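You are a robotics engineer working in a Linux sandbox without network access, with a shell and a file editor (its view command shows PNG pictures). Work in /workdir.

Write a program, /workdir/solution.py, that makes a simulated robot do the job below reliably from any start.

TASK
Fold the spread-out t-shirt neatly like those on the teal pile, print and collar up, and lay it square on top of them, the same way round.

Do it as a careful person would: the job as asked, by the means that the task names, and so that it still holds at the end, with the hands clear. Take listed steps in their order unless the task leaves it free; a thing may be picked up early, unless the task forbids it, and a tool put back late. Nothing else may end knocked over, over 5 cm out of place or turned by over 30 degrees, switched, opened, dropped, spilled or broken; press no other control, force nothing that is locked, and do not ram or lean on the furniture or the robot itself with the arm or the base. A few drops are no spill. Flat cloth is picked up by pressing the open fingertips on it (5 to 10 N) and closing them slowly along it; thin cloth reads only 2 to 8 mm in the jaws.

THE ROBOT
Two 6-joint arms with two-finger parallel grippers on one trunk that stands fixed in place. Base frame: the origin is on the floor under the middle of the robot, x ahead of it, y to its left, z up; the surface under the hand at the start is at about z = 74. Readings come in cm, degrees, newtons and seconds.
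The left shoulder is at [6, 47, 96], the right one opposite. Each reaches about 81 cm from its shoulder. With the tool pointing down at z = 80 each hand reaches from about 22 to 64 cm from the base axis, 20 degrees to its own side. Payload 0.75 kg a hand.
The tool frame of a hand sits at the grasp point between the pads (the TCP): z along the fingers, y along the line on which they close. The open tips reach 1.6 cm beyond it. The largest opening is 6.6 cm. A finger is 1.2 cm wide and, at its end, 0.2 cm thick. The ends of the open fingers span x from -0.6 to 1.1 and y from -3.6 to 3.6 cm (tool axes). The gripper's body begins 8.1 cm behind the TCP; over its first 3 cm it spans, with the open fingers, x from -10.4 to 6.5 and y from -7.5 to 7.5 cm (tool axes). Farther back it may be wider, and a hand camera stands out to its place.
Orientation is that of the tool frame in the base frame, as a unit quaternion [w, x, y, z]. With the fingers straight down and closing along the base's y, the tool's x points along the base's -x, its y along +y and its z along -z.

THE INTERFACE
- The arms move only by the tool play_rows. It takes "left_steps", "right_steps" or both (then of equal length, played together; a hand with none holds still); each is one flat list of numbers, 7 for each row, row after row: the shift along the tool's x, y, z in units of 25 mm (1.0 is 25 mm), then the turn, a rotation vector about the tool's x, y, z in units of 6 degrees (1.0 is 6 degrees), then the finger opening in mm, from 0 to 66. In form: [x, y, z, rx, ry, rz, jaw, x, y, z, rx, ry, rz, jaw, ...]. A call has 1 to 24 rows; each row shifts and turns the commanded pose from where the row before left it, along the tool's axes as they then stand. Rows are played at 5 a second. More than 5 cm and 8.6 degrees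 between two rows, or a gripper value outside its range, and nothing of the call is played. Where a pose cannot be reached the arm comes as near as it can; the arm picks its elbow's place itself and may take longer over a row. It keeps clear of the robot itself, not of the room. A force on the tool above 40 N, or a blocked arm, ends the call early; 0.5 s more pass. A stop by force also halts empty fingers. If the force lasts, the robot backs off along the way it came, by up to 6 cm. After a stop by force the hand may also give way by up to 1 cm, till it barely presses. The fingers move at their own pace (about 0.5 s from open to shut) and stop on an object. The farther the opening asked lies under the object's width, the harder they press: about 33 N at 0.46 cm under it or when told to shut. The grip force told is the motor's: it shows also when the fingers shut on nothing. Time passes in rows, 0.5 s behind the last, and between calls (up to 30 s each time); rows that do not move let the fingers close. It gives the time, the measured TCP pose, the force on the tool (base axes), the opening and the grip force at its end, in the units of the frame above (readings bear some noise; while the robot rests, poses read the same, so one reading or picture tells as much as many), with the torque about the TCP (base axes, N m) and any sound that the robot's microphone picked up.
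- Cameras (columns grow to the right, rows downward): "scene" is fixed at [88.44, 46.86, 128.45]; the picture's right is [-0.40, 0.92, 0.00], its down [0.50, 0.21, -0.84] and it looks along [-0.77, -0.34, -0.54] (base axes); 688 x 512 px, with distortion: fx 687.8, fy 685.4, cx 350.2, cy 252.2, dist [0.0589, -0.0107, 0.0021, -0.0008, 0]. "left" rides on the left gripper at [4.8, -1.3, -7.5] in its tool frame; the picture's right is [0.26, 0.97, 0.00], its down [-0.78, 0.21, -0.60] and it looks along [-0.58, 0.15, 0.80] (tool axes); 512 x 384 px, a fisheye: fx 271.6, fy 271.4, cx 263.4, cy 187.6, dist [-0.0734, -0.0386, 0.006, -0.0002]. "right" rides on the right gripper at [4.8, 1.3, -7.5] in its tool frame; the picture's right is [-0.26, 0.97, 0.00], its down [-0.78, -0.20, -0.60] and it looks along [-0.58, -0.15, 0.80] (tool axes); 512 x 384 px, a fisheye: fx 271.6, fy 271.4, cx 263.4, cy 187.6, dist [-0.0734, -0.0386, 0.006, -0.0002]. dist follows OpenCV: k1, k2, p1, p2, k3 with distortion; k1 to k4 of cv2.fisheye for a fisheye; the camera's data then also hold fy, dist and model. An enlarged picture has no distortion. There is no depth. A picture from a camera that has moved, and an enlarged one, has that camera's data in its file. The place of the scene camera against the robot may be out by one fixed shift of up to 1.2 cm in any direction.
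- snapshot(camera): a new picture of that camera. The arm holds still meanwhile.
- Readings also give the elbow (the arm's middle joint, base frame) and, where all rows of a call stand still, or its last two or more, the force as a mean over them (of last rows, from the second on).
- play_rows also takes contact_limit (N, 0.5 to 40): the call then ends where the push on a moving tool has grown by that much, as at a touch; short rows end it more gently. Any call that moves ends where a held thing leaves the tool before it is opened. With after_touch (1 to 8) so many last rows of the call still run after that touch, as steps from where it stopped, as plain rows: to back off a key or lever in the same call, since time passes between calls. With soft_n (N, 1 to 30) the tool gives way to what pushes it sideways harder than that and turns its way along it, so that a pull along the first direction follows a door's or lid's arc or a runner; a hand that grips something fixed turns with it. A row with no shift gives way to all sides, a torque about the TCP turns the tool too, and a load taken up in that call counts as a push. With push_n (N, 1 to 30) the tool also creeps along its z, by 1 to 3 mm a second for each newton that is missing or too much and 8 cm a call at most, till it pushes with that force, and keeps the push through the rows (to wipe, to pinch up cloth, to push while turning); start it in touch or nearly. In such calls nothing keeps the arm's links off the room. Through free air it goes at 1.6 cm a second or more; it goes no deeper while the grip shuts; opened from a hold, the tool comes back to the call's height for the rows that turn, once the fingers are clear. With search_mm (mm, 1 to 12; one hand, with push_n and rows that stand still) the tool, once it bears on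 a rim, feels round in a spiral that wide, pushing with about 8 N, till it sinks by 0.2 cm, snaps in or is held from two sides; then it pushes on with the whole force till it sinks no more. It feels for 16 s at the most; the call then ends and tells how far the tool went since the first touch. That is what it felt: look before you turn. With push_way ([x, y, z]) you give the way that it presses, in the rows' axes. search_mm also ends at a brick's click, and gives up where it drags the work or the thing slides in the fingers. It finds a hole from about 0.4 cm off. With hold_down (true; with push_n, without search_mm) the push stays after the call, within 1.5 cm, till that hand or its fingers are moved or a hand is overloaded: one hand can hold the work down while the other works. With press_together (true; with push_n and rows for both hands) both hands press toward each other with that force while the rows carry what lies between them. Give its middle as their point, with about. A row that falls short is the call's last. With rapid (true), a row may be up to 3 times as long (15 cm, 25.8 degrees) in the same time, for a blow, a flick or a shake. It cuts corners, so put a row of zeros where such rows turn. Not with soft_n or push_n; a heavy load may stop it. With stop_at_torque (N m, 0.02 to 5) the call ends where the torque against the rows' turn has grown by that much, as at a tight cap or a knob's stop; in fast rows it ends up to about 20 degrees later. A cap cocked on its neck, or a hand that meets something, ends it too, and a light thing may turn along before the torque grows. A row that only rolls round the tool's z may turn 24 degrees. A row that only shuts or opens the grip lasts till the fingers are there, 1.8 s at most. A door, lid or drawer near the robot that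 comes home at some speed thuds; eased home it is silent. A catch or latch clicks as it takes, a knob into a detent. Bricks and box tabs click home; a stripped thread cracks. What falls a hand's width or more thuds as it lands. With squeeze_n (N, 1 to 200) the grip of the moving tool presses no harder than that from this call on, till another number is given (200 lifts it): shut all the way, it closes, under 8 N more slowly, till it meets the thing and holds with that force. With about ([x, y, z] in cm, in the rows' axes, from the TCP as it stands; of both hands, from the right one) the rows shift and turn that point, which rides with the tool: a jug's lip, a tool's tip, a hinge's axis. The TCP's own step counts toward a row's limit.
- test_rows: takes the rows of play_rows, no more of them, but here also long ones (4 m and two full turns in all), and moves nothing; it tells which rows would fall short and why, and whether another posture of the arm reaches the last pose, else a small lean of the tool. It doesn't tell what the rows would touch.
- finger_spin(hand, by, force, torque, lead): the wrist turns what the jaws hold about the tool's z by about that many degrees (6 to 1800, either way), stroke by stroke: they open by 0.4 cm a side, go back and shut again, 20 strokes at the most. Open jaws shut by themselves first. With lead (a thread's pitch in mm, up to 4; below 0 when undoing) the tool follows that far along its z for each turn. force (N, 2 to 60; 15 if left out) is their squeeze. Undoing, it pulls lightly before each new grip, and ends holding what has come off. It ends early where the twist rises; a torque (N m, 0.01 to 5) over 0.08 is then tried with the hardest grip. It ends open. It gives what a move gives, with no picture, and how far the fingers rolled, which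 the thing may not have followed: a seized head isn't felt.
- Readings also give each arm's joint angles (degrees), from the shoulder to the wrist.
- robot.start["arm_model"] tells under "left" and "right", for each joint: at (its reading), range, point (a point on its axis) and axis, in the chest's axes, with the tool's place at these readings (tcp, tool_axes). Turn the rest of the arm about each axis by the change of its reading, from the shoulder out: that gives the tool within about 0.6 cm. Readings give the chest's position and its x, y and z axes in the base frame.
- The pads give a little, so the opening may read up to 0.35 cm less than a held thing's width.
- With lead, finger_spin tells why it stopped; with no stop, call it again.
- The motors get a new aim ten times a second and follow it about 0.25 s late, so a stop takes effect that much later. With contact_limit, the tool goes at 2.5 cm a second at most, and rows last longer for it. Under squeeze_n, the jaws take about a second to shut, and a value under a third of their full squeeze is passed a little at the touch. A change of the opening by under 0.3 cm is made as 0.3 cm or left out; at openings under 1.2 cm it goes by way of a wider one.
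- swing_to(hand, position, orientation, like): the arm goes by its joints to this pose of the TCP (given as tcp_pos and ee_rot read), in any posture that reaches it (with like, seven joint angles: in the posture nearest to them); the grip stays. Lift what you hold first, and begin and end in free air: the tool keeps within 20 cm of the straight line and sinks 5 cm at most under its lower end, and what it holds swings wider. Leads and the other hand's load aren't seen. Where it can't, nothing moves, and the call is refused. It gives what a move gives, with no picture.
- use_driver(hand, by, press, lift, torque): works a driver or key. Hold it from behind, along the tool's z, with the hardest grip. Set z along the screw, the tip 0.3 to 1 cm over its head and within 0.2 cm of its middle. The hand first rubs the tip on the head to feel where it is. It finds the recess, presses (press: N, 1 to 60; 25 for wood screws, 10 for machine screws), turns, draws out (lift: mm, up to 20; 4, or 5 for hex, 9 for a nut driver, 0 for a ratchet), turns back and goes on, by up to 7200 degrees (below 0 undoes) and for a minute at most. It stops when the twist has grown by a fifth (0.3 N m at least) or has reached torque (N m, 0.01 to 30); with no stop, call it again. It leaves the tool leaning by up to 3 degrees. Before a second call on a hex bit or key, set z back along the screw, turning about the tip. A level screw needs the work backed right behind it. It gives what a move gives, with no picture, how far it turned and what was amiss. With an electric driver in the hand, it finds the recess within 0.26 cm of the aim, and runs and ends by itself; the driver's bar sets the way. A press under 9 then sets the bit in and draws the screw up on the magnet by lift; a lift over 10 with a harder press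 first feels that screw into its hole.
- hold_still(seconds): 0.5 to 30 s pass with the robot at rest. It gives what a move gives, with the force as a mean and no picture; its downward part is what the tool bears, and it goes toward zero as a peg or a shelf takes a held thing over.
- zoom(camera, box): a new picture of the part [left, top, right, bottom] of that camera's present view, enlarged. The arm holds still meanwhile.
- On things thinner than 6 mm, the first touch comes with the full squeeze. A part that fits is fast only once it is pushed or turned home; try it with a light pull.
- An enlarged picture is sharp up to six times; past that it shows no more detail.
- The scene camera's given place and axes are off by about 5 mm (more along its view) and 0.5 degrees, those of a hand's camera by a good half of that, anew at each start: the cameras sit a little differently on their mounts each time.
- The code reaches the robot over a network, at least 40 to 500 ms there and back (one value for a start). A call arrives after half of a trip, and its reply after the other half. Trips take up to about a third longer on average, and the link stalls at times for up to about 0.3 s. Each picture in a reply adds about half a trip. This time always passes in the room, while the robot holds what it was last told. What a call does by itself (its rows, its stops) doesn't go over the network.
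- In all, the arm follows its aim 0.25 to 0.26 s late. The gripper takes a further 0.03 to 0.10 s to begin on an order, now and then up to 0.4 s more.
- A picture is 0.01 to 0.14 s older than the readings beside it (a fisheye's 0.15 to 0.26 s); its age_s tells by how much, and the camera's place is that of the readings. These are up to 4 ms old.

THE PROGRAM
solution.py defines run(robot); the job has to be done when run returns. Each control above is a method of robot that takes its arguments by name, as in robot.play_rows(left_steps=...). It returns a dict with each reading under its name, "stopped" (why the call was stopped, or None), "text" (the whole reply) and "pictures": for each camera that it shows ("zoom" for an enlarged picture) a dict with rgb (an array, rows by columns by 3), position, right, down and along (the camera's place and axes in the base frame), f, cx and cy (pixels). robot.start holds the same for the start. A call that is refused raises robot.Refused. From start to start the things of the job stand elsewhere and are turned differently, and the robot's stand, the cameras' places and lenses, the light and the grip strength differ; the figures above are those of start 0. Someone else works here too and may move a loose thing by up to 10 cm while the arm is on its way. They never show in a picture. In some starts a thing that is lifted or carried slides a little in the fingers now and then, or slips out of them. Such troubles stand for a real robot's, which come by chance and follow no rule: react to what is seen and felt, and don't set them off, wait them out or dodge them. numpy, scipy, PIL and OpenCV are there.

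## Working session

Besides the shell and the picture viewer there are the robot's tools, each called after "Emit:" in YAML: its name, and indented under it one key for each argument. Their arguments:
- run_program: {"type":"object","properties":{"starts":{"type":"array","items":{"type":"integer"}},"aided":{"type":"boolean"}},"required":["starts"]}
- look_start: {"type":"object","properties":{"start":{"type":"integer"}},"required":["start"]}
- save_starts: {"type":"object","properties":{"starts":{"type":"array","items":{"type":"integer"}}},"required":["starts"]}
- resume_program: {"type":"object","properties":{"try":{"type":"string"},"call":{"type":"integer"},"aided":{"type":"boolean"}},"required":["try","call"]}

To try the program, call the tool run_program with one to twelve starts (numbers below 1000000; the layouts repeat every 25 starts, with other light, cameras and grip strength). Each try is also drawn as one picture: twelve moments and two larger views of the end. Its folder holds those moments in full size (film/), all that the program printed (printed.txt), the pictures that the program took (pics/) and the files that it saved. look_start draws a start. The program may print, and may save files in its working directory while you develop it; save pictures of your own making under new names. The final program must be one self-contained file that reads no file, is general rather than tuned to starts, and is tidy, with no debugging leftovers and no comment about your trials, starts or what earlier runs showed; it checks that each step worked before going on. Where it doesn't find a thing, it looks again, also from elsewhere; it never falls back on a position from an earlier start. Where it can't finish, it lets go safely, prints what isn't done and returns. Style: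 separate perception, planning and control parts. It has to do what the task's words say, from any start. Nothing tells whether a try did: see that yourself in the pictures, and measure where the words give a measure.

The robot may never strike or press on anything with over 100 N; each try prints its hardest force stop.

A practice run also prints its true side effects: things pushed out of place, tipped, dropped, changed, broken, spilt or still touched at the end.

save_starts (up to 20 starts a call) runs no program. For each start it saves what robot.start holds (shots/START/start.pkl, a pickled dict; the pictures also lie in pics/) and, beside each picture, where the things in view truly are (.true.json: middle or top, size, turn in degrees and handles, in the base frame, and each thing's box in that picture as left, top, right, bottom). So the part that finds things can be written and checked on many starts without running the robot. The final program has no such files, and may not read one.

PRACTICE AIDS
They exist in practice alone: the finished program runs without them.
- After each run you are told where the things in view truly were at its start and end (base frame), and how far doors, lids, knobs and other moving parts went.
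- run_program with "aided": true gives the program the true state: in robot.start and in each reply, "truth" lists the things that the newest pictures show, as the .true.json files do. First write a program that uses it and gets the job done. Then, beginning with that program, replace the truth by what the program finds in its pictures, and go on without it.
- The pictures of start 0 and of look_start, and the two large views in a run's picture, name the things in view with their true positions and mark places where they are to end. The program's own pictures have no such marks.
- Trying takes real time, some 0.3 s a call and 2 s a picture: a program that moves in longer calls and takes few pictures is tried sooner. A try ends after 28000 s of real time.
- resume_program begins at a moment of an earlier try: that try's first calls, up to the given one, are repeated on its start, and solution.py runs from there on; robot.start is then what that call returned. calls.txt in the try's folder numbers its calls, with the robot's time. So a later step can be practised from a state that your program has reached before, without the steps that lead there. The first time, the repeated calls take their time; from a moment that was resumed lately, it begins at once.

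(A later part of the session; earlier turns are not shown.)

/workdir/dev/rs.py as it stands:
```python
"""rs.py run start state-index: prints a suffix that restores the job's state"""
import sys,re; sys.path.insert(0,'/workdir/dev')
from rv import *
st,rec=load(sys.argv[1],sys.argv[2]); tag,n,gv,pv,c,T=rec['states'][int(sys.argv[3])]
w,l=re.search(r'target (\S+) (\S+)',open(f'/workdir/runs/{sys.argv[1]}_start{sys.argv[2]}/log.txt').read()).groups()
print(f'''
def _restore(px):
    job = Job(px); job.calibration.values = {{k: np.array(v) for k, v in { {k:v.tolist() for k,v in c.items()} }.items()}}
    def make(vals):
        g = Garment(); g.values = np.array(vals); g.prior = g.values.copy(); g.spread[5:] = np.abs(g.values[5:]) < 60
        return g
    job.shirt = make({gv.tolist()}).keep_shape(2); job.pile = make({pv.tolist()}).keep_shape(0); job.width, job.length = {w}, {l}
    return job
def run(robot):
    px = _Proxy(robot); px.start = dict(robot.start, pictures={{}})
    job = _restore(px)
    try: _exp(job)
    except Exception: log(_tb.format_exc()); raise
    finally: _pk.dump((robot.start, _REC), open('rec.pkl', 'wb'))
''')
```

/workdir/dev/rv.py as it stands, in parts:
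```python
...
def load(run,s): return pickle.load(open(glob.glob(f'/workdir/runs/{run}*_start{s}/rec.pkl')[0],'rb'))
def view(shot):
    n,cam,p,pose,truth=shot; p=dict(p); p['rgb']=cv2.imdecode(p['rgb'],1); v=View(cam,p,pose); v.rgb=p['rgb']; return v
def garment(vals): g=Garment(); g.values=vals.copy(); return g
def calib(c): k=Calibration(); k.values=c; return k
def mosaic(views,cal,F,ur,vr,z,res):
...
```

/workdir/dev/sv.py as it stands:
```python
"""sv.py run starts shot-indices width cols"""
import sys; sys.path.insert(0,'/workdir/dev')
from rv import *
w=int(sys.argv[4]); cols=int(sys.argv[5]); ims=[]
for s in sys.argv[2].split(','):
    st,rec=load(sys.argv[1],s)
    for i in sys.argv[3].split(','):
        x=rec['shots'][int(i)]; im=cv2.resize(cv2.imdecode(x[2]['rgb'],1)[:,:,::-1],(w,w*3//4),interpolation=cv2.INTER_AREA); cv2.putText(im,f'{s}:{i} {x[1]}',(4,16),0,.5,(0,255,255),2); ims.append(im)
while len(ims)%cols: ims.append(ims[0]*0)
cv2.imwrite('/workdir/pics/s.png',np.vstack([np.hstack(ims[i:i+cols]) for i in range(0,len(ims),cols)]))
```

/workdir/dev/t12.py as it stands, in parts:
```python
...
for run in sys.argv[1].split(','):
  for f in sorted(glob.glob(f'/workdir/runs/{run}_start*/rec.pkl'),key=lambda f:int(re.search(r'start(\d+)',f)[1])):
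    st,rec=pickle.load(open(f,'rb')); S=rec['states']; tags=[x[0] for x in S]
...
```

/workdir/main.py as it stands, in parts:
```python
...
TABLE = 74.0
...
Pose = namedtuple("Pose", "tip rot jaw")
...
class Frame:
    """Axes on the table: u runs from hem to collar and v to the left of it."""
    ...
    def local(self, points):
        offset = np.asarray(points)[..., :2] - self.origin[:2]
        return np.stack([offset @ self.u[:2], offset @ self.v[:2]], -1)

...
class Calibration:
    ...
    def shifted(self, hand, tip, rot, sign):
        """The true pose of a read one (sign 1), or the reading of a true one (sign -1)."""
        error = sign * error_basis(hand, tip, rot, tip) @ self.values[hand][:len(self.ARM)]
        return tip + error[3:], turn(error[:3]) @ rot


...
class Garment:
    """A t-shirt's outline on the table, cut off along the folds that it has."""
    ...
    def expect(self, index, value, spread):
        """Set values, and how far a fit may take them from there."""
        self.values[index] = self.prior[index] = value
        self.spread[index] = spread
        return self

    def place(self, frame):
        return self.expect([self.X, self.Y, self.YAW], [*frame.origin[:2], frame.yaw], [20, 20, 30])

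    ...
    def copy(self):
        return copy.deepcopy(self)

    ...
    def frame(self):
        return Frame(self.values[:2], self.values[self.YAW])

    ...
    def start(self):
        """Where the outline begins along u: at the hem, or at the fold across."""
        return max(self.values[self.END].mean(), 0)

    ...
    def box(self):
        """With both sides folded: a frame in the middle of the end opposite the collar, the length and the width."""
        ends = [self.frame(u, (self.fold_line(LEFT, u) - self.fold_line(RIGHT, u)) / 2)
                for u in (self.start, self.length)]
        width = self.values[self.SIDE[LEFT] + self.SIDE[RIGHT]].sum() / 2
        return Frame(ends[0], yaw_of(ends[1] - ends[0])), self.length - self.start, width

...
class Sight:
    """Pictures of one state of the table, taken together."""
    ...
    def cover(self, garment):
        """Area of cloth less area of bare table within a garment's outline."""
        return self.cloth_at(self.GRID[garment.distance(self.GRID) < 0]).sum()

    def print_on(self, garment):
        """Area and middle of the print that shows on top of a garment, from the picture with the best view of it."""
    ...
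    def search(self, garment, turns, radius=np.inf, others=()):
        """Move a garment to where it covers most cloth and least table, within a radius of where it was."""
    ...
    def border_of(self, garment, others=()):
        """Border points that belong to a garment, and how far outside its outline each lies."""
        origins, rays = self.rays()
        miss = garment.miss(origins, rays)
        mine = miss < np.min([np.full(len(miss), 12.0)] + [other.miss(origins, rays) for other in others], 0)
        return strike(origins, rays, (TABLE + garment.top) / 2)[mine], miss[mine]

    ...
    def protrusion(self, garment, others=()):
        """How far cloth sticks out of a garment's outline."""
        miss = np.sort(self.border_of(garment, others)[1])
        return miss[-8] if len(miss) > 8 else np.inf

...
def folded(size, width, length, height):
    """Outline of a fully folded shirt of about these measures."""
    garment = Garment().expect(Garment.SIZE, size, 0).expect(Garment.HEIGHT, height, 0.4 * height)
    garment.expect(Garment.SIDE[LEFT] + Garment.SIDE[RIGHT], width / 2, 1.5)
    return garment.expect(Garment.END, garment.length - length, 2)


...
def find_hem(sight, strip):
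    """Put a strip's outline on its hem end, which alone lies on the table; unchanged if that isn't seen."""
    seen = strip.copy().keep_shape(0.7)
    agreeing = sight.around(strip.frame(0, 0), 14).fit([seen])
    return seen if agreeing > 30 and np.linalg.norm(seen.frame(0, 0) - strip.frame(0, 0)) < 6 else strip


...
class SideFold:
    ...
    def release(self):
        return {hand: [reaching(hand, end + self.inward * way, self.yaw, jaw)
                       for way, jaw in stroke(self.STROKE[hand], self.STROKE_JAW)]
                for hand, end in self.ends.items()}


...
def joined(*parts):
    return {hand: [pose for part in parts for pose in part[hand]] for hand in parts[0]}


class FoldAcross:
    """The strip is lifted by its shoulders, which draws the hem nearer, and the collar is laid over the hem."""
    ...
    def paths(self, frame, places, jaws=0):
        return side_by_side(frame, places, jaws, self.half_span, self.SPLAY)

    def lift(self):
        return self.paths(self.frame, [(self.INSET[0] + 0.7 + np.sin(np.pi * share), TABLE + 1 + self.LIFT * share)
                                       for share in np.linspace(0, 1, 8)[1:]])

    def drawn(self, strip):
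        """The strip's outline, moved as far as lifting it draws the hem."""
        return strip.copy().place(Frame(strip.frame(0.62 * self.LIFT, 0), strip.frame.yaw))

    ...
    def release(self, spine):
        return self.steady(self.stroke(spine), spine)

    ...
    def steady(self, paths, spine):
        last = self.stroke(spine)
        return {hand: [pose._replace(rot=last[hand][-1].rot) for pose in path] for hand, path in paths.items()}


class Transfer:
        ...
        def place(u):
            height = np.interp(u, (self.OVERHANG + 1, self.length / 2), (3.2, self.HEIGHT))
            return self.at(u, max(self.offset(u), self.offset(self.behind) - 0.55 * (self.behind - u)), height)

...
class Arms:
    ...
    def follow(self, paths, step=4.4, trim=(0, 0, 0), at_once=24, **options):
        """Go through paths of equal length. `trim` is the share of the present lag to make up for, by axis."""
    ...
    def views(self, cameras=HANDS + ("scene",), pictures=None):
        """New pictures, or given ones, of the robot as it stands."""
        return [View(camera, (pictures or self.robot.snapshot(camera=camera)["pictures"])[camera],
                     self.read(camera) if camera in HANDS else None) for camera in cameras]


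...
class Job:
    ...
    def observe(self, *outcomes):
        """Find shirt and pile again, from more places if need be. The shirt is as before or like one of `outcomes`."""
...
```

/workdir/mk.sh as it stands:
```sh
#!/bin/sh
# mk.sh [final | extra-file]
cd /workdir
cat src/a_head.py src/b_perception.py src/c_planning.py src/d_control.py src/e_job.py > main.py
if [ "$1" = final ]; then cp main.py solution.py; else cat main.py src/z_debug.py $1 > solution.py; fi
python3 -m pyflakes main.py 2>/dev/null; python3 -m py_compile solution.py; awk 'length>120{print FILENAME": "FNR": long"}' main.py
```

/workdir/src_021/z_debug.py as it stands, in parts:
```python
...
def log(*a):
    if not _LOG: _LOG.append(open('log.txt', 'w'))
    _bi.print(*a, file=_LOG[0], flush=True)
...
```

```bash
cd /workdir; R=$(ls -d runs/*_start34 | tail -1); grep -vE "travel|op=6" $R/log.txt | cut -c1-200; python3 dev/sv.py ${R:5:3} 34 2,3,4,5,6,7,8,9,10,11,14,17 448 4
```

```text
   hem spine [40.8 -0.7] -1.7 hem x 57.2 TRUE [[56.8, 1.1], [56.8, -4.1]]
[4 t=143.2 real=42] _exp<run rows=2 
    l p=[34.   7.1 95.6] dp=[-0.1  0.3 -0.6] tilt=11 F=[-3.  3. -1.] op=0.33 g=3.5 q=[51, 22, 0, 77, 7, 72, 99]
    r p=[33.5 -8.2 95.5] dp=[-0.2 -0.3 -0.8] tilt=9 F=[-2. -3. -2.] op=0.42 g=3.7 q=[53, 20, 0, 80, 4, 71, 100]
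[[36.7, 4.8, 89.5], [39.2, -0.4, 84.2]]
[6 t=144.9 real=52] _exp<run rows=4 
    l p=[38.9  6.7 94.3] dp=[-0.   0.  -1.7] tilt=34 F=[ 4. -4. -1.] op=0.3 g=2.7 q=[50, 13, 0, 99, 0, 33, 97]
    r p=[38.4 -8.  94.5] dp=[-0.2  0.1 -1.5] tilt=27 F=[ 3.  4. -0.] op=0.42 g=3.6 q=[51, 14, 0, 94, -1, 44, 98]
[[43.9, 3.7, 86.8], [50.1, 7.7, 81.5]]
[8 t=146.2 real=60] _exp<run rows=2 
    l p=[44.8  6.8 94.2] dp=[-0.1  0.3 -0.8] tilt=35 F=[-4.  3. -1.] op=0.3 g=3.5 q=[44, 20, 0, 90, 6, 34, 88]
    r p=[44.2 -8.5 94.1] dp=[-0.3 -0.3 -0.9] tilt=28 F=[-2. -1. -2.] op=0.42 g=3.9 q=[45, 21, 0, 85, 2, 45, 90]
[[50.4, 3.1, 86.6], [51.0, 12.2, 78.7]]
[10 t=147.3 real=66] _exp<run rows=1 
    l p=[47.5  6.7 92.8] dp=[-0.1  0.3 -0.9] tilt=35 F=[-2.  2. -0.] op=0.3 g=3.3 q=[42, 24, 0, 85, 8, 35, 84]
    r p=[47.  -8.6 92.8] dp=[-0.2 -0.3 -0.8] tilt=28 F=[-3. -2. -0.] op=0.42 g=3.6 q=[42, 25, 0, 81, 4, 45, 86]
[[54.0, 1.9, 84.7], [53.6, 11.4, 77.1]]
[12 t=148.3 real=72] _exp<run rows=1 
    l p=[49.9  6.7 91. ] dp=[-0.3  0.3 -0.9] tilt=35 F=[-3.  2.  0.] op=0.3 g=3.9 q=[40, 29, 0, 81, 10, 35, 81]
    r p=[49.5 -8.6 90.9] dp=[-0.3 -0.3 -1. ] tilt=27 F=[-4. -2. -0.] op=0.42 g=3.8 q=[40, 30, 0, 77, 5, 45, 84]
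[[56.3, 1.6, 82.5], [55.3, 10.7, 75.1]]
[14 t=149.5 real=79] _exp<run rows=1 
    l p=[52.1  6.5 88.9] dp=[-0.2  0.3 -0.9] tilt=35 F=[-3.  2.  0.] op=0.3 g=3.1 q=[38, 34, 0, 77, 12, 34, 78]
    r p=[51.6 -8.6 88.8] dp=[-0.3 -0.2 -0.9] tilt=27 F=[-3. -2.  0.] op=0.42 g=3.6 q=[39, 34, 0, 73, 6, 44, 81]
[[57.3, 1.5, 79.6], [55.8, 10.3, 74.2]]
[16 t=150.7 real=87] _exp<run rows=1 
    l p=[53.7  6.4 86.3] dp=[-0.3  0.2 -1. ] tilt=35 F=[-3.  3.  1.] op=0.3 g=2.9 q=[37, 38, 0, 74, 13, 33, 76]
    r p=[53.2 -8.6 86.3] dp=[-0.4 -0.2 -1. ] tilt=27 F=[-4. -2.  0.] op=0.42 g=3.3 q=[38, 39, 0, 70, 7, 43, 79]
[[57.8, 1.3, 76.6], [55.8, 10.3, 74.1]]
[18 t=151.8 real=94] _exp<run rows=1 
    l p=[55.   6.4 83.6] dp=[-0.3  0.2 -0.9] tilt=35 F=[-4.  3.  1.] op=0.3 g=2.8 q=[36, 43, 0, 72, 15, 31, 74]
    r p=[54.4 -8.6 83.5] dp=[-0.5 -0.1 -1. ] tilt=27 F=[-4. -3. -0.] op=0.42 g=3.8 q=[37, 43, 0, 68, 8, 42, 77]
[[57.7, 2.0, 75.3], [55.8, 10.3, 74.1]]
[20 t=153.1 real=107] _exp<run rows=2 
    l p=[55.9  6.3 77.6] dp=[-0.5  0.1 -0.9] tilt=35 F=[-4.  3.  1.] op=0.3 g=2.6 q=[36, 50, 0, 70, 19, 26, 69]
    r p=[55.4 -8.6 77.7] dp=[-0.5 -0.1 -0.8] tilt=27 F=[-4. -3.  1.] op=0.42 g=4.5 q=[36, 50, 0, 66, 10, 36, 75]
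[[57.7, 2.0, 74.8], [55.5, 10.9, 74.1]]
[22 t=155.2 real=126] _exp<run rows=6 
    l p=[63.3  6.  77.3] dp=[-0.3  0.1 -1.1] tilt=35 F=[-6.  5.  2.] op=2.5 g=0.1 q=[32, 66, 0, 38, 15, 42, 71]
    r p=[62.9 -8.7 77.3] dp=[-0.3 -0.1 -1. ] tilt=28 F=[-6. -5.  1.] op=2.52 g=0.1 q=[32, 66, 0, 36, 10, 50, 73]
STATE observe shots=18 pose=[20.1 -2.4  2.7] size=0.996 h=2.3 folds=[ 9.2 12.1  9.3  9.4 21.3 20.7] sup=1.00/1.00 miss=-1.9..1.2 pile=[ 38.2 -23.6] 1.9
   PARCEL at [41.1 -1.4] yaw 6.0 L=23.9 W=20.0 out=1.1 print=57
   TRUE [[36.9, 1.8], [36.6, -3.5], [37.9, 2.5], [36.4, 11.6], [44.8, -0.8]] top 77.9
```

View /workdir/pics/s.png

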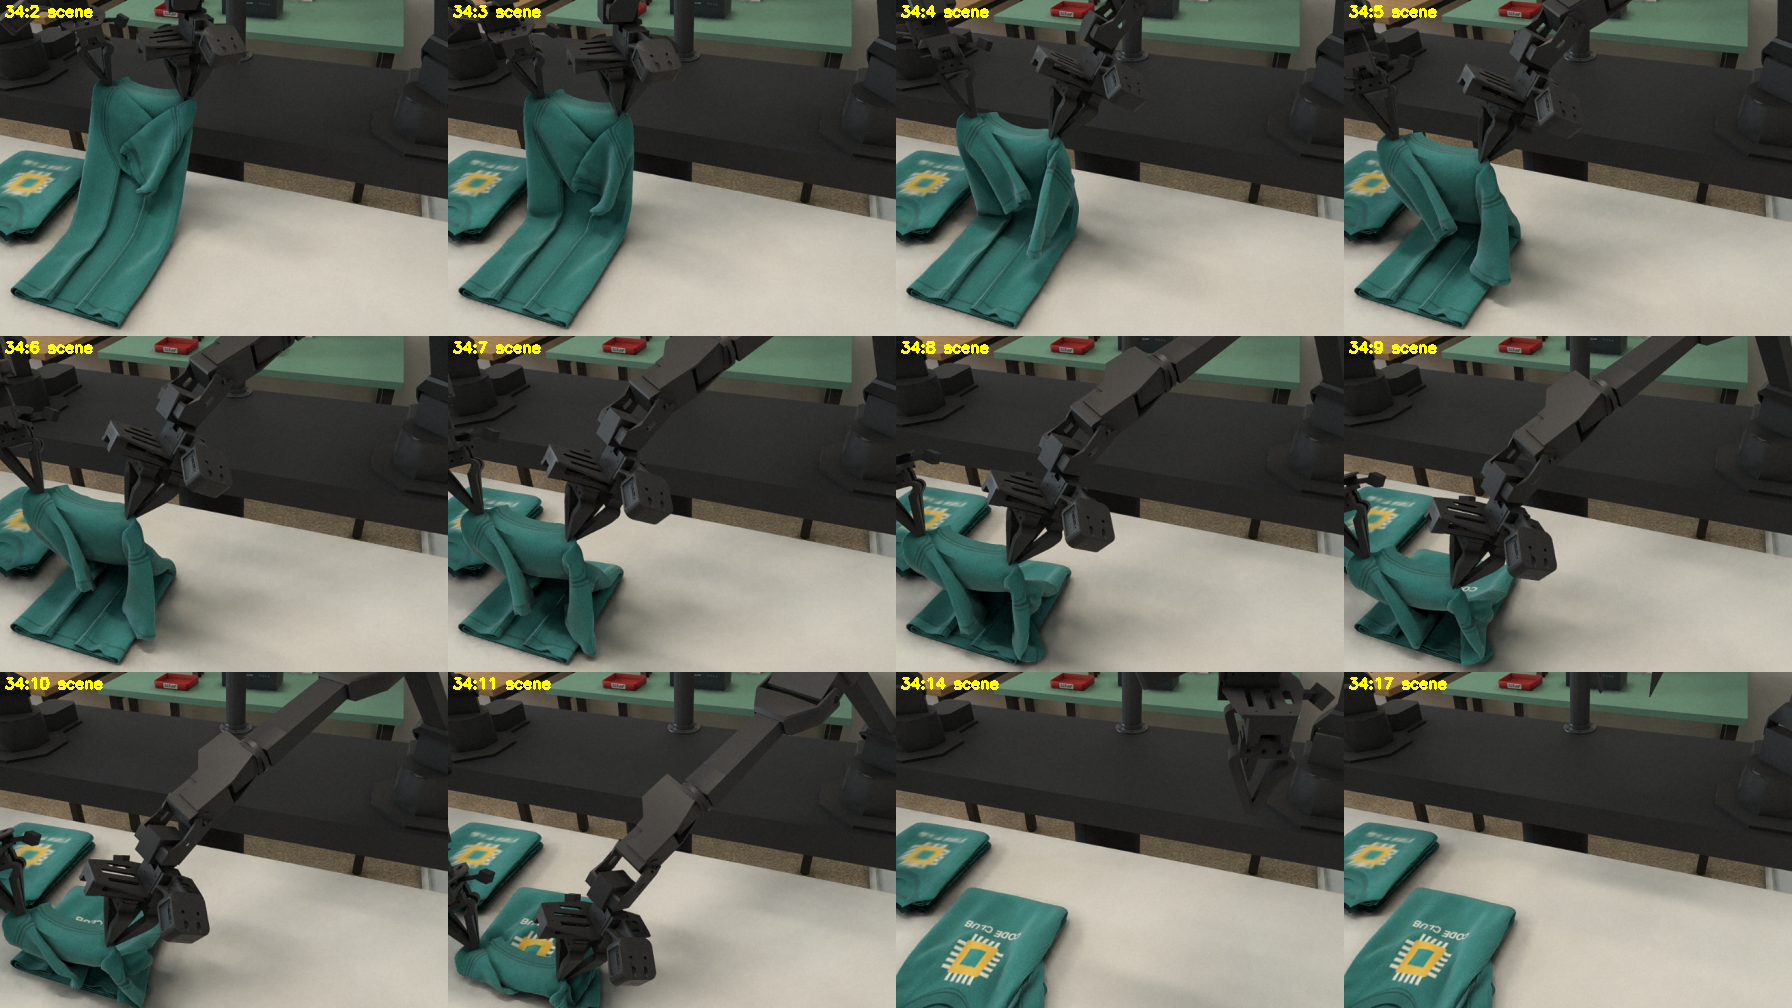

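```bash
cd /workdir; cat > dev/x2.py <<'E'
def _exp(job):
    a = job.arms; fold = FoldAcross(job.shirt, job.length); px = a.robot
    for h, path in fold.lift().items(): a.aim[h] = Pose(*job.calibration.shifted(h, path[-1].tip, path[-1].rot, -1), 0)
    spine = fold.spine(find_hem(Sight(a.views(), job.calibration), fold.drawn(job.shirt)))
    s = spine.local(fold.frame(fold.INSET[0] + 0.7, 0))[0]; end = fold.length - fold.BEYOND_GRIP
    P = joined(fold.paths(spine, [(s, TABLE + 17), (s + 1, TABLE + 12), (s + 4, TABLE + 9.5), (s + 9, TABLE + 9)]),
               fold.steady(fold.paths(spine, [(4, TABLE + 9), (9, TABLE + 8.5), (end - 2, TABLE + 7), (end, TABLE + 4.5)]), spine))
    for i in range(8):
        a.follow({h: p[i:i+1] for h, p in P.items()}, step=3.5); a.views(('scene',)); log(px.truth['shirt']['own_corners'])
    a.follow(fold.release(spine), trim=(1, 1, 1)); a.views(('scene',))
    parcel = folded(job.shirt.size, job.width, job.length, 2.2)
    job.observe(parcel.place(Frame(spine(-parcel.start, 0), spine.yaw)))
E
cat dev/x2.py /tmp/rs.py > /tmp/suffix.py; ./mk.sh /tmp/suffix.py
```

```text
(no output)
```

Emit:
resume_program:
  try: "021_start34"
  call: 104
  aided: true

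```text
start 34: the program ran to its end; ended at 165 s after 29 calls; force stops 0; side effects: none; picture: runs/027_start34/film.png
truly, at the start (base frame, cm): spread teal t-shirt middle [49.1, 20.3, 74.2], its own corners (two of the hem, then the upper outer ends) [[28.2, 0.9, 74.2], [24.1, 33.9, 74.2], [57.4, 46.7, 74.3], [63.6, -3.4, 74.3]], the middle of its top edge [69.2, 22.8, 74.2], 100% lying open; folded teal t-shirt middle [38.1, -22.5, 77.1], turned -89.0 degrees; folded teal t-shirt middle [38.0, -23.3, 75.0], turned -91.0 degrees
truly, at the end (base frame, cm): spread teal t-shirt middle [50.0, -0.2, 75.3], its own corners (two of the hem, then the upper outer ends) [[59.0, 0.9, 75.0], [58.7, -4.9, 74.8], [53.2, 4.3, 75.5], [47.5, -0.8, 74.5]], the middle of its top edge [62.1, -0.9, 74.2], 29% lying open; folded teal t-shirt middle [38.1, -22.5, 77.1], turned -89.0 degrees; folded teal t-shirt middle [38.0, -23.3, 75.0], turned -91.0 degrees
```

```bash
cd /workdir; R=$(ls -d runs/*_start34 | tail -1); grep -vE "travel|op=6" $R/log.txt | cut -c1-200; python3 dev/sv.py ${R:5:3} 34 3,4,5,6,7,8,9,10,11,12,14,16 448 4
```

```text
[4 t=143.3 real=54] _exp<run rows=2 
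    l p=[29.2  7.  90.8] dp=[ 0.  -0.  -0.2] tilt=11 F=[ 0. -1.  2.] op=0.33 g=3.4 q=[56, 19, 0, 91, 7, 61, 103]
    r p=[29.  -7.8 90.9] dp=[ 0.2 -0.1 -0.1] tilt=10 F=[0. 0. 1.] op=0.42 g=3.7 q=[58, 18, 0, 92, 3, 60, 104]
[[56.8, 1.1, 75.5], [56.8, -4.2, 75.6], [32.2, 5.0, 84.7], [34.3, -2.1, 81.3]]
[6 t=144.6 real=62] _exp<run rows=2 
    l p=[30.3  7.  85.8] dp=[ 0.1  0.1 -0.2] tilt=11 F=[ 1. -1.  1.] op=0.33 g=2.9 q=[55, 24, 0, 94, 8, 53, 101]
    r p=[29.8 -7.7 85.9] dp=[-0.   0.  -0.1] tilt=10 F=[0. 1. 1.] op=0.42 g=3.6 q=[58, 22, 0, 95, 4, 52, 103]
[[56.8, 1.1, 75.5], [56.8, -4.2, 75.6], [33.7, 4.7, 79.4], [34.2, -0.5, 75.4]]
[8 t=145.8 real=71] _exp<run rows=2 
    l p=[32.9  7.2 83. ] dp=[-0.3  0.4 -0.5] tilt=10 F=[-4.  3.  1.] op=0.33 g=3.9 q=[52, 29, 0, 91, 8, 52, 97]
    r p=[32.4 -8.2 82.9] dp=[-0.3 -0.3 -0.6] tilt=9 F=[-2. -1.  0.] op=0.42 g=3.9 q=[54, 27, 0, 94, 5, 50, 99]
[[56.8, 1.1, 75.5], [56.8, -4.2, 75.6], [35.2, 4.6, 77.6], [34.1, -0.3, 74.9]]
[10 t=147.1 real=84] _exp<run rows=2 
    l p=[38.   7.  82.4] dp=[-0.2  0.3 -0.6] tilt=10 F=[-2.  3.  0.] op=0.33 g=3.6 q=[48, 35, 0, 81, 9, 55, 93]
    r p=[37.5 -8.2 82.4] dp=[-0.3 -0.2 -0.6] tilt=9 F=[-2. -2.  1.] op=0.42 g=3.6 q=[49, 33, 0, 85, 5, 53, 94]
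[[56.8, 1.1, 75.5], [56.8, -4.2, 75.6], [38.5, 4.7, 76.8], [35.8, -0.5, 74.5]]
[12 t=148.9 real=98] _exp<run rows=4 
    l p=[44.6  6.7 81.1] dp=[-0.4  0.2 -1.9] tilt=34 F=[ 4. -4. -2.] op=0.33 g=3.9 q=[44, 32, 0, 97, 11, 16, 82]
    r p=[44.3 -8.3 81.2] dp=[-0.3 -0.1 -1.8] tilt=27 F=[ 3.  4. -2.] op=0.42 g=3.8 q=[45, 32, 0, 93, 5, 27, 86]
[[56.8, 1.1, 75.5], [56.8, -4.3, 75.5], [43.8, 4.6, 76.1], [39.1, -1.0, 74.5]]
[14 t=150.2 real=110] _exp<run rows=2 
    l p=[49.6  6.5 81.7] dp=[-0.4  0.2 -0.8] tilt=35 F=[-3.  2.  1.] op=0.33 g=3.2 q=[40, 37, 0, 87, 15, 21, 75]
    r p=[49.3 -8.6 81.6] dp=[-0.3 -0.2 -0.8] tilt=28 F=[-3. -2.  0.] op=0.42 g=3.6 q=[40, 37, 0, 83, 8, 31, 80]
[[56.8, 1.2, 75.4], [56.8, -4.3, 75.5], [48.7, 4.5, 76.6], [43.9, -1.1, 74.5]]
[16 t=151.5 real=122] _exp<run rows=2 
    l p=[54.1  6.4 80.1] dp=[-0.3  0.1 -0.9] tilt=35 F=[-3.  2.  1.] op=0.33 g=3.1 q=[37, 45, 0, 76, 17, 25, 72]
    r p=[53.5 -8.6 80.1] dp=[-0.4 -0.1 -0.9] tilt=28 F=[-5. -2.  1.] op=0.42 g=3.1 q=[37, 45, 0, 72, 10, 35, 76]
[[58.5, 1.0, 75.2], [58.3, -4.8, 75.3], [52.5, 4.3, 75.9], [47.0, -0.9, 74.5]]
[18 t=152.6 real=132] _exp<run rows=1 
    l p=[56.   6.2 77.7] dp=[-0.4  0.  -0.8] tilt=35 F=[-4.  2.  2.] op=0.33 g=3.7 q=[36, 50, 0, 70, 18, 26, 69]
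    r p=[55.5 -8.6 77.6] dp=[-0.4 -0.1 -0.9] tilt=28 F=[-5. -3.  1.] op=0.42 g=4.3 q=[36, 50, 0, 67, 11, 35, 74]
[[59.0, 0.9, 75.2], [58.5, -4.8, 75.4], [53.2, 4.2, 75.4], [47.5, -0.8, 74.5]]
[20 t=154.8 real=148] _exp<run rows=6 
    l p=[63.3  6.1 77.3] dp=[-0.2  0.2 -1. ] tilt=35 F=[-7.  3.  2.] op=2.52 g=0.0 q=[32, 66, 0, 39, 15, 42, 71]
    r p=[62.7 -8.7 77.3] dp=[-0.4 -0.1 -1.1] tilt=28 F=[-7. -5.  1.] op=2.52 g=0.1 q=[32, 66, 0, 36, 10, 50, 73]
STATE observe shots=18 pose=[17.8 -0.3 -0.9] size=0.996 h=1.7 folds=[ 8.8  9.9  9.3  9.6 22.7 22.5] sup=1.00/1.00 miss=-6.8..2.0 pile=[ 38.2 -23.6] 1.9
   PARCEL at [40.4 -0.9] yaw 0.1 L=22.3 W=18.8 out=1.9 print=60
   TRUE [[41.1, 1.9], [40.9, -3.9], [35.3, 5.2], [29.7, -0.0], [44.3, 0.1]] top 78.2
```

View /workdir/pics/s.png

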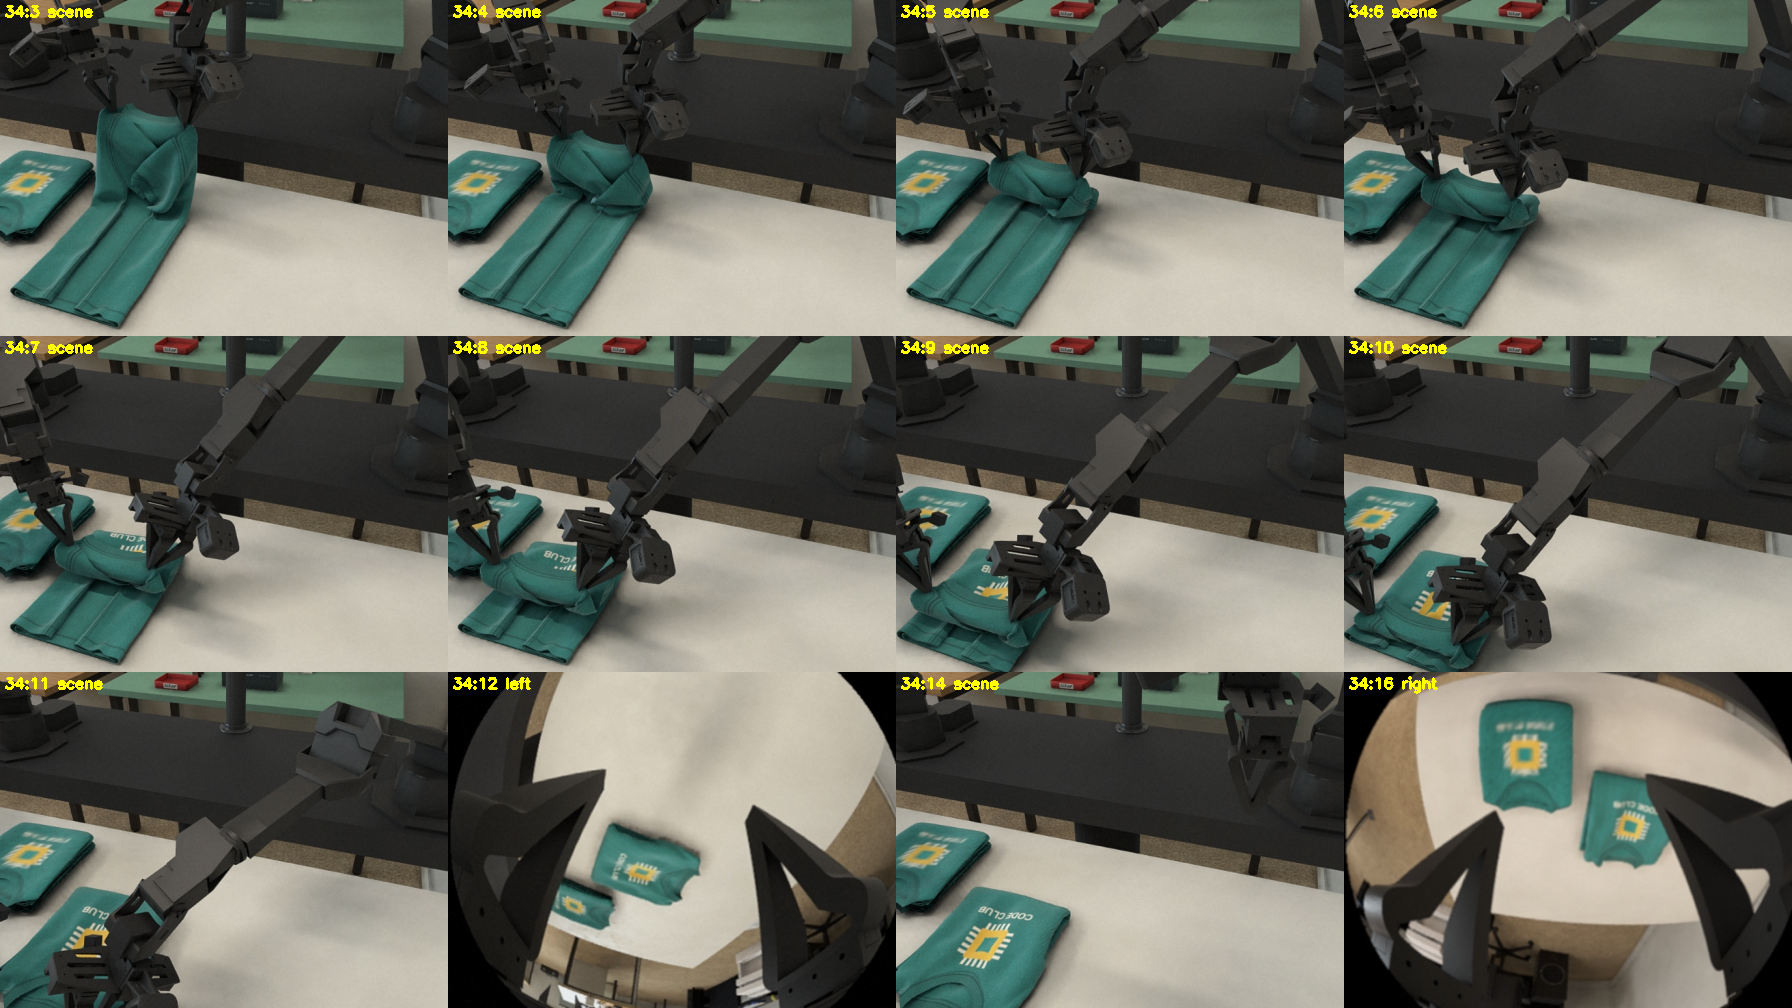

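```bash
cd /workdir; cat > dev/x2.py <<'E'
def _exp(job):
    a = job.arms; fold = FoldAcross(job.shirt, job.length); px = a.robot
    for h, path in fold.lift().items(): a.aim[h] = Pose(*job.calibration.shifted(h, path[-1].tip, path[-1].rot, -1), 0)
    spine = fold.spine(find_hem(Sight(a.views(), job.calibration), fold.drawn(job.shirt)))
    s = spine.local(fold.frame(fold.INSET[0] + 0.7, 0))[0]; end = fold.length - fold.BEYOND_GRIP
    P = joined(fold.paths(spine, [(s, TABLE + 17), (s + 1, TABLE + 14), (s + 4, TABLE + 13), (s + 9, TABLE + 13)]),
               fold.steady(fold.paths(spine, [(4, TABLE + 14), (9, TABLE + 13), (end - 2, TABLE + 9), (end, TABLE + 4.5)]), spine))
    for i in range(8):
        a.follow({h: p[i:i+1] for h, p in P.items()}, step=3.5); a.views(('scene',)); log(px.truth['shirt']['own_corners'])
    a.follow(fold.release(spine), trim=(1, 1, 1)); a.views(('scene',))
    parcel = folded(job.shirt.size, job.width, job.length, 2.2)
    job.observe(parcel.place(Frame(spine(-parcel.start, 0), spine.yaw)))
E
cat dev/x2.py /tmp/rs.py > /tmp/suffix.py; ./mk.sh /tmp/suffix.py; cat > dev/ex.py <<'E'
"""ex.py runs start: last state's mosaic + scene of resumed experiments"""
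import sys; sys.path.insert(0,'/workdir/dev')
from rv import *
cols=[]
for r in sys.argv[1].split(','):
    r,s=r.split(':'); st,rec=load(r,s); tag,n,gv,pv,c,T=[x for x in rec['states'] if x[0]=='observe'][-1]; g=garment(gv); F=Frame(g.middle,g.frame.yaw); R=16; res=.1
    V=[view(x) for x in rec['shots'][n-6:n]]; ims=[mosaic([V[k]],calib(c),F,(-R,R),(-R,R),76,res) for k in (0,4,5)]
    cv2.putText(ims[0],r,(3,14),0,.5,(0,0,255),1); cols.append(np.vstack(ims))
cv2.imwrite('/workdir/pics/t.png',np.hstack(cols))
E
```

```text
(no output)
```

Emit:
resume_program:
  try: "021_start34"
  call: 104
  aided: true

```text
start 34: the program ran to its end; ended at 164 s after 29 calls; force stops 0; side effects: none; picture: runs/028_start34/film.png
truly, at the start (base frame, cm): spread teal t-shirt middle [49.1, 20.3, 74.2], its own corners (two of the hem, then the upper outer ends) [[28.2, 0.9, 74.2], [24.1, 33.9, 74.2], [57.4, 46.7, 74.3], [63.6, -3.4, 74.3]], the middle of its top edge [69.2, 22.8, 74.2], 100% lying open; folded teal t-shirt middle [38.1, -22.5, 77.1], turned -89.0 degrees; folded teal t-shirt middle [38.0, -23.3, 75.0], turned -91.0 degrees
truly, at the end (base frame, cm): spread teal t-shirt middle [49.4, -0.5, 75.3], its own corners (two of the hem, then the upper outer ends) [[56.9, 1.1, 75.0], [56.8, -4.5, 74.8], [53.3, 4.1, 75.5], [49.3, -1.6, 74.4]], the middle of its top edge [62.1, -0.6, 74.2], 30% lying open; folded teal t-shirt middle [38.1, -22.5, 77.1], turned -89.0 degrees; folded teal t-shirt middle [38.0, -23.3, 75.0], turned -91.0 degrees
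```

```bash
cd /workdir; R=$(ls -d runs/*_start34 | tail -1); grep -vE "travel|op=" $R/log.txt | cut -c1-200; python3 dev/sv.py ${R:5:3} 34 3,4,5,6,7,8,9,10,11,12,14,16 448 4; python3 dev/ex.py 025:34,026:34,027:34,028:34
```

```text
[4 t=143.2 real=25] _exp<run rows=2 
[[56.8, 1.1, 75.5], [56.8, -4.2, 75.6], [32.2, 5.0, 84.7], [34.4, -2.1, 81.2]]
[6 t=144.3 real=33] _exp<run rows=1 
[[56.8, 1.1, 75.5], [56.8, -4.2, 75.6], [33.6, 4.8, 81.5], [35.4, -0.5, 76.4]]
[8 t=145.4 real=40] _exp<run rows=1 
[[56.8, 1.1, 75.5], [56.8, -4.2, 75.6], [35.6, 4.8, 80.2], [35.4, -0.2, 75.2]]
[10 t=146.8 real=49] _exp<run rows=2 
[[56.8, 1.1, 75.5], [56.8, -4.2, 75.6], [39.6, 4.6, 79.9], [39.1, -0.5, 74.7]]
[12 t=148.4 real=61] _exp<run rows=4 
[[56.8, 1.1, 75.5], [56.8, -4.3, 75.5], [46.1, 4.5, 79.5], [44.6, -1.1, 74.8]]
[14 t=149.7 real=72] _exp<run rows=2 
[[56.8, 1.1, 75.5], [56.8, -4.3, 75.5], [50.6, 4.4, 79.6], [49.0, -1.4, 75.0]]
[16 t=151.2 real=94] _exp<run rows=2 
[[56.8, 1.2, 75.4], [56.8, -4.3, 75.5], [53.0, 4.2, 76.6], [49.3, -1.6, 74.5]]
[18 t=152.6 real=116] _exp<run rows=2 
[[56.9, 1.2, 75.1], [56.8, -4.5, 74.7], [53.3, 4.1, 75.4], [49.3, -1.6, 74.4]]
[20 t=154.7 real=130] _exp<run rows=6 
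STATE observe shots=18 pose=[17.6 -1.6  0.8] size=0.996 h=1.9 folds=[ 8.7 10.2  9.3  8.8 21.8 21.9] sup=0.99/1.00 miss=-7.5..2.0 pile=[ 38.1 -23.6] 1.9
   PARCEL at [39.5 -1.6] yaw 3.1 L=23.0 W=18.5 out=2.0 print=62
   TRUE [[39.4, 2.2], [39.2, -3.4], [35.8, 5.2], [31.7, -0.4], [44.5, 0.4]] top 78.5
```

View /workdir/pics/s.png

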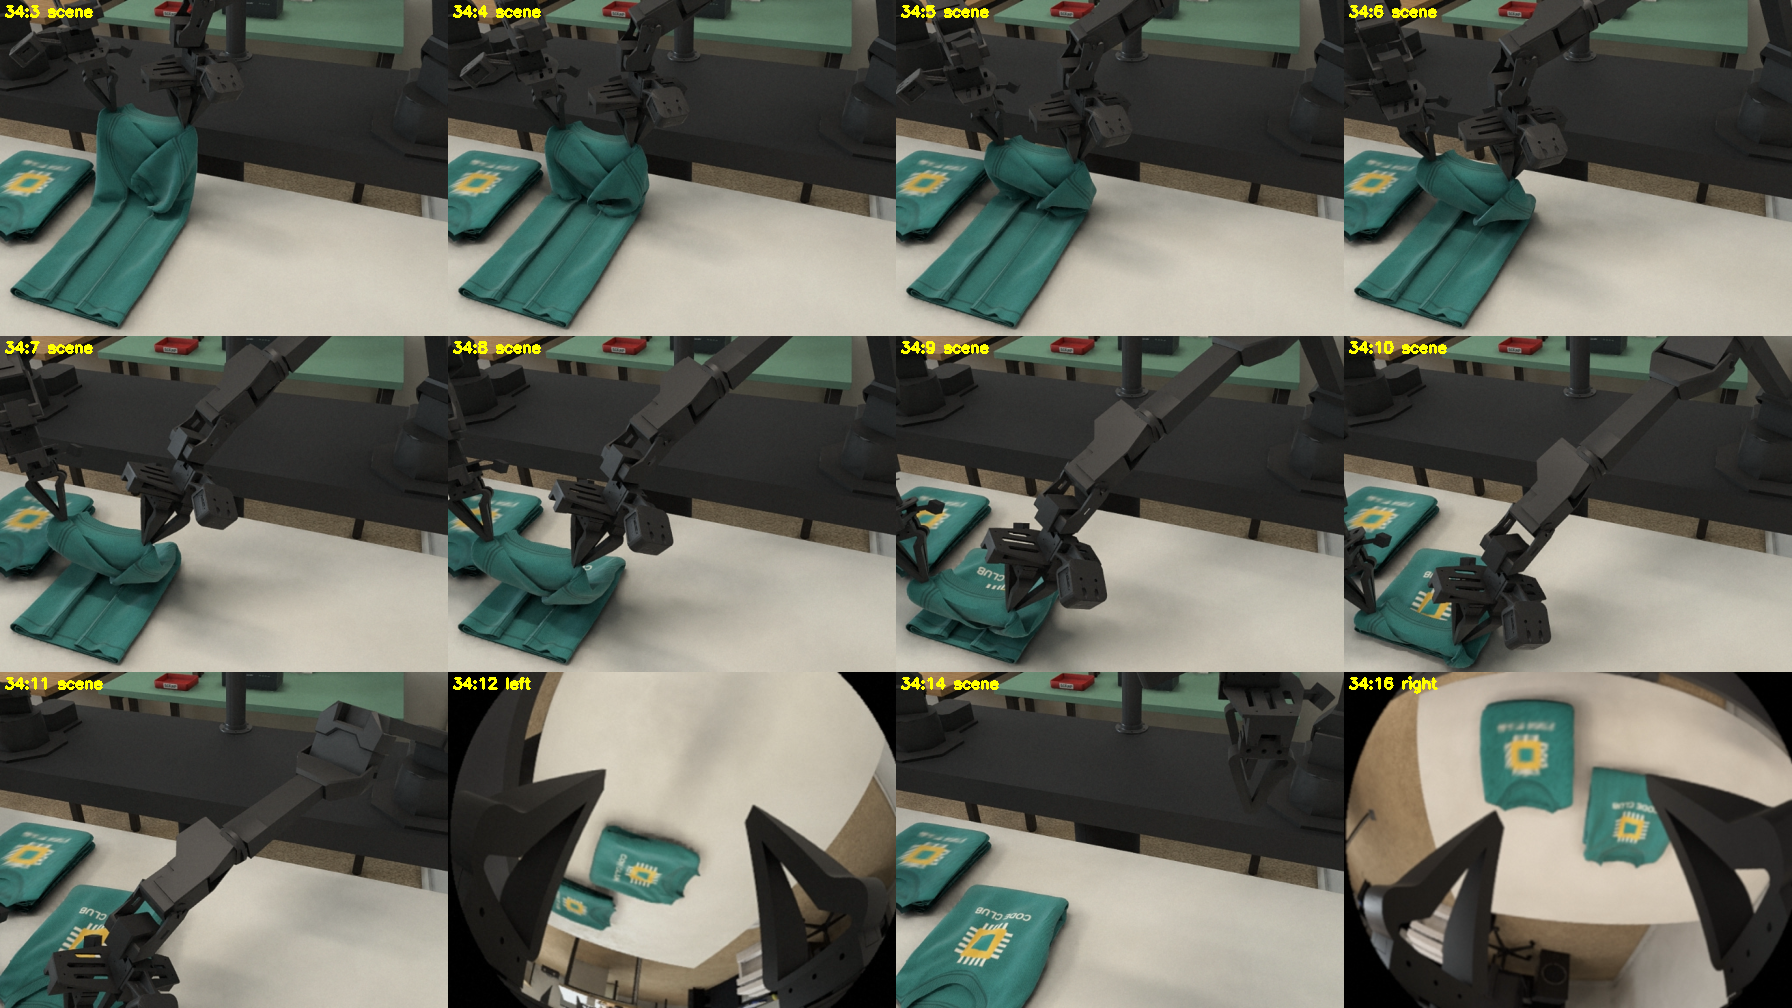

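View /workdir/pics/t.png

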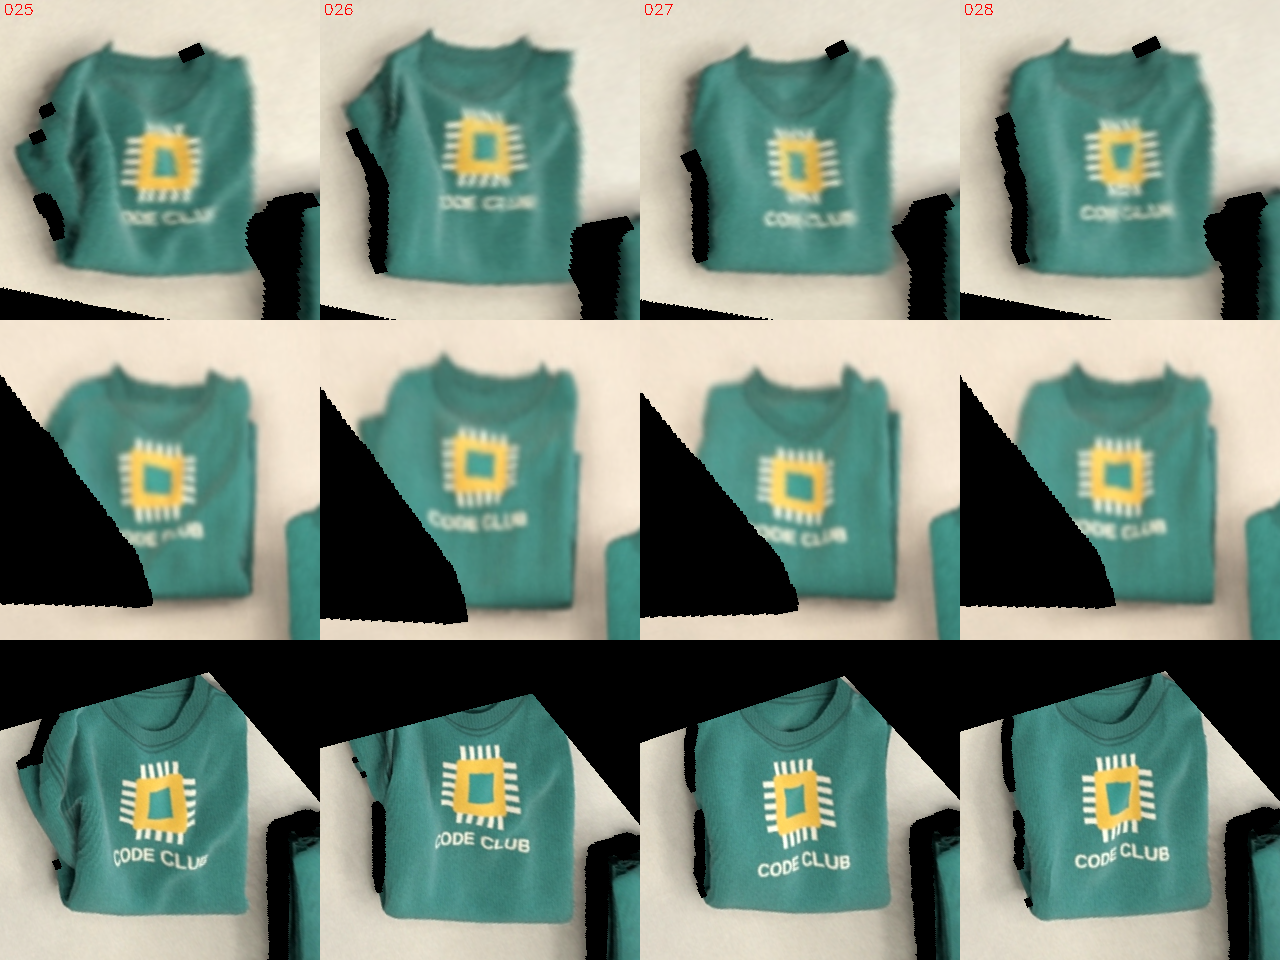

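```bash
cd /workdir; cat > dev/t13.py <<'E'
import sys,re; sys.path.insert(0,'/workdir/dev')
from rv import *
np.set_printoptions(linewidth=220,suppress=True,precision=1)
for run in sys.argv[1].split(','):
  for f in sorted(glob.glob(f'/workdir/runs/{run}_start*/rec.pkl'),key=lambda f:int(re.search(r'start(\d+)',f)[1])):
    st,rec=pickle.load(open(f,'rb')); S=rec['states']; tags=[x[0] for x in S]
    if 'final' not in tags: continue
    k=tags.index('final'); tag,n,gv,pv,c,T=S[k]; cal=calib(c); pile=garment(S[k-1][3]); g=garment(S[k-1][2])
    before=Sight([view(x) for x in rec['shots'][S[k-1][1]-6:S[k-1][1]]],cal); a0,m0=before.print_on(pile)
    sight=Sight([view(x) for x in rec['shots'][n-6:n]],cal); o=''
    for th in (1.5,2.5):
        stack=pile.copy().expect(Garment.HEIGHT,pile.values[4]+th,0); a,m=sight.print_on(stack); pts,miss=sight.border_of(stack); i=np.argsort(miss)[-8]
        o+=f'| th {th}: out {sight.protrusion(stack):.1f} at {pile.box()[0].local(pts[i])} print {a:.0f}/{a0:.0f} off {pile.frame.local(m)-pile.frame.local(m0)}'
    print(run,re.search(r'start(\d+)',f)[1].rjust(3),o,f'cover {sight.cover(g):.0f}')
E
python3 dev/t13.py 021
```

```text
021  25 | th 1.5: out 3.9 at [ -3.8 -14.5] print 60/57 off [ 0.2 -0.4]| th 2.5: out 2.7 at [ -3.2 -13.8] print 52/57 off [0.3 0.2] cover -428
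021  27 | th 1.5: out 4.8 at [  3.1 -16.2] print 60/60 off [ 1.6 -2.1]| th 2.5: out 3.4 at [  3.7 -15.4] print 57/60 off [ 1.5 -1.5] cover -423
021  28 | th 1.5: out 2.5 at [ 12.  -12.1] print 62/66 off [ 0.7 -1.2]| th 2.5: out 1.9 at [ 12.  -11.8] print 56/66 off [ 0.9 -0.5] cover -383
021  29 | th 1.5: out 5.1 at [ 12.4 -17.6] print 56/61 off [ 0.2 -1.2]| th 2.5: out 3.5 at [ 11.8 -16.6] print 56/61 off [ 0.2 -0.8] cover -383
021  30 | th 1.5: out 2.0 at [-2.8 -4.6] print 62/62 off [ 0.2 -0.1]| th 2.5: out 1.7 at [-2.6 -3.7] print 62/62 off [-0.  -0.1] cover -344
021  31 | th 1.5: out 3.0 at [-3.3  7.2] print 60/60 off [-0.2 -1.1]| th 2.5: out 2.7 at [-3.1  7.3] print 56/60 off [-0.3 -0.7] cover -430
021  32 | th 1.5: out 2.3 at [  8.4 -11.8] print 68/65 off [ 0.7 -1.3]| th 2.5: out 1.8 at [-2.2  5.6] print 63/65 off [ 0.9 -1. ] cover -401
021  33 | th 1.5: out 2.5 at [-3.4 -6.9] print 54/53 off [ 0.4 -0.8]| th 2.5: out 2.1 at [-3.  -7.3] print 50/53 off [ 0.2 -0.6] cover -409
021  34 | th 1.5: out 5.6 at [14.4 15.6] print 63/59 off [ 0.3 -1.5]| th 2.5: out 5.7 at [14.9 16. ] print 59/59 off [ 0.5 -1.4] cover -435
021  35 | th 1.5: out 2.2 at [-2.5  4.8] print 62/55 off [ 1.4 -0.4]| th 2.5: out 1.9 at [-2.3  4.6] print 54/55 off [ 1.6 -0.2] cover -426
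021  36 | th 1.5: out 2.9 at [ 12.6 -12.7] print 57/59 off [-0.3 -0.9]| th 2.5: out 2.4 at [ 12.6 -12.4] print 55/59 off [-0.1 -0.6] cover -381
```

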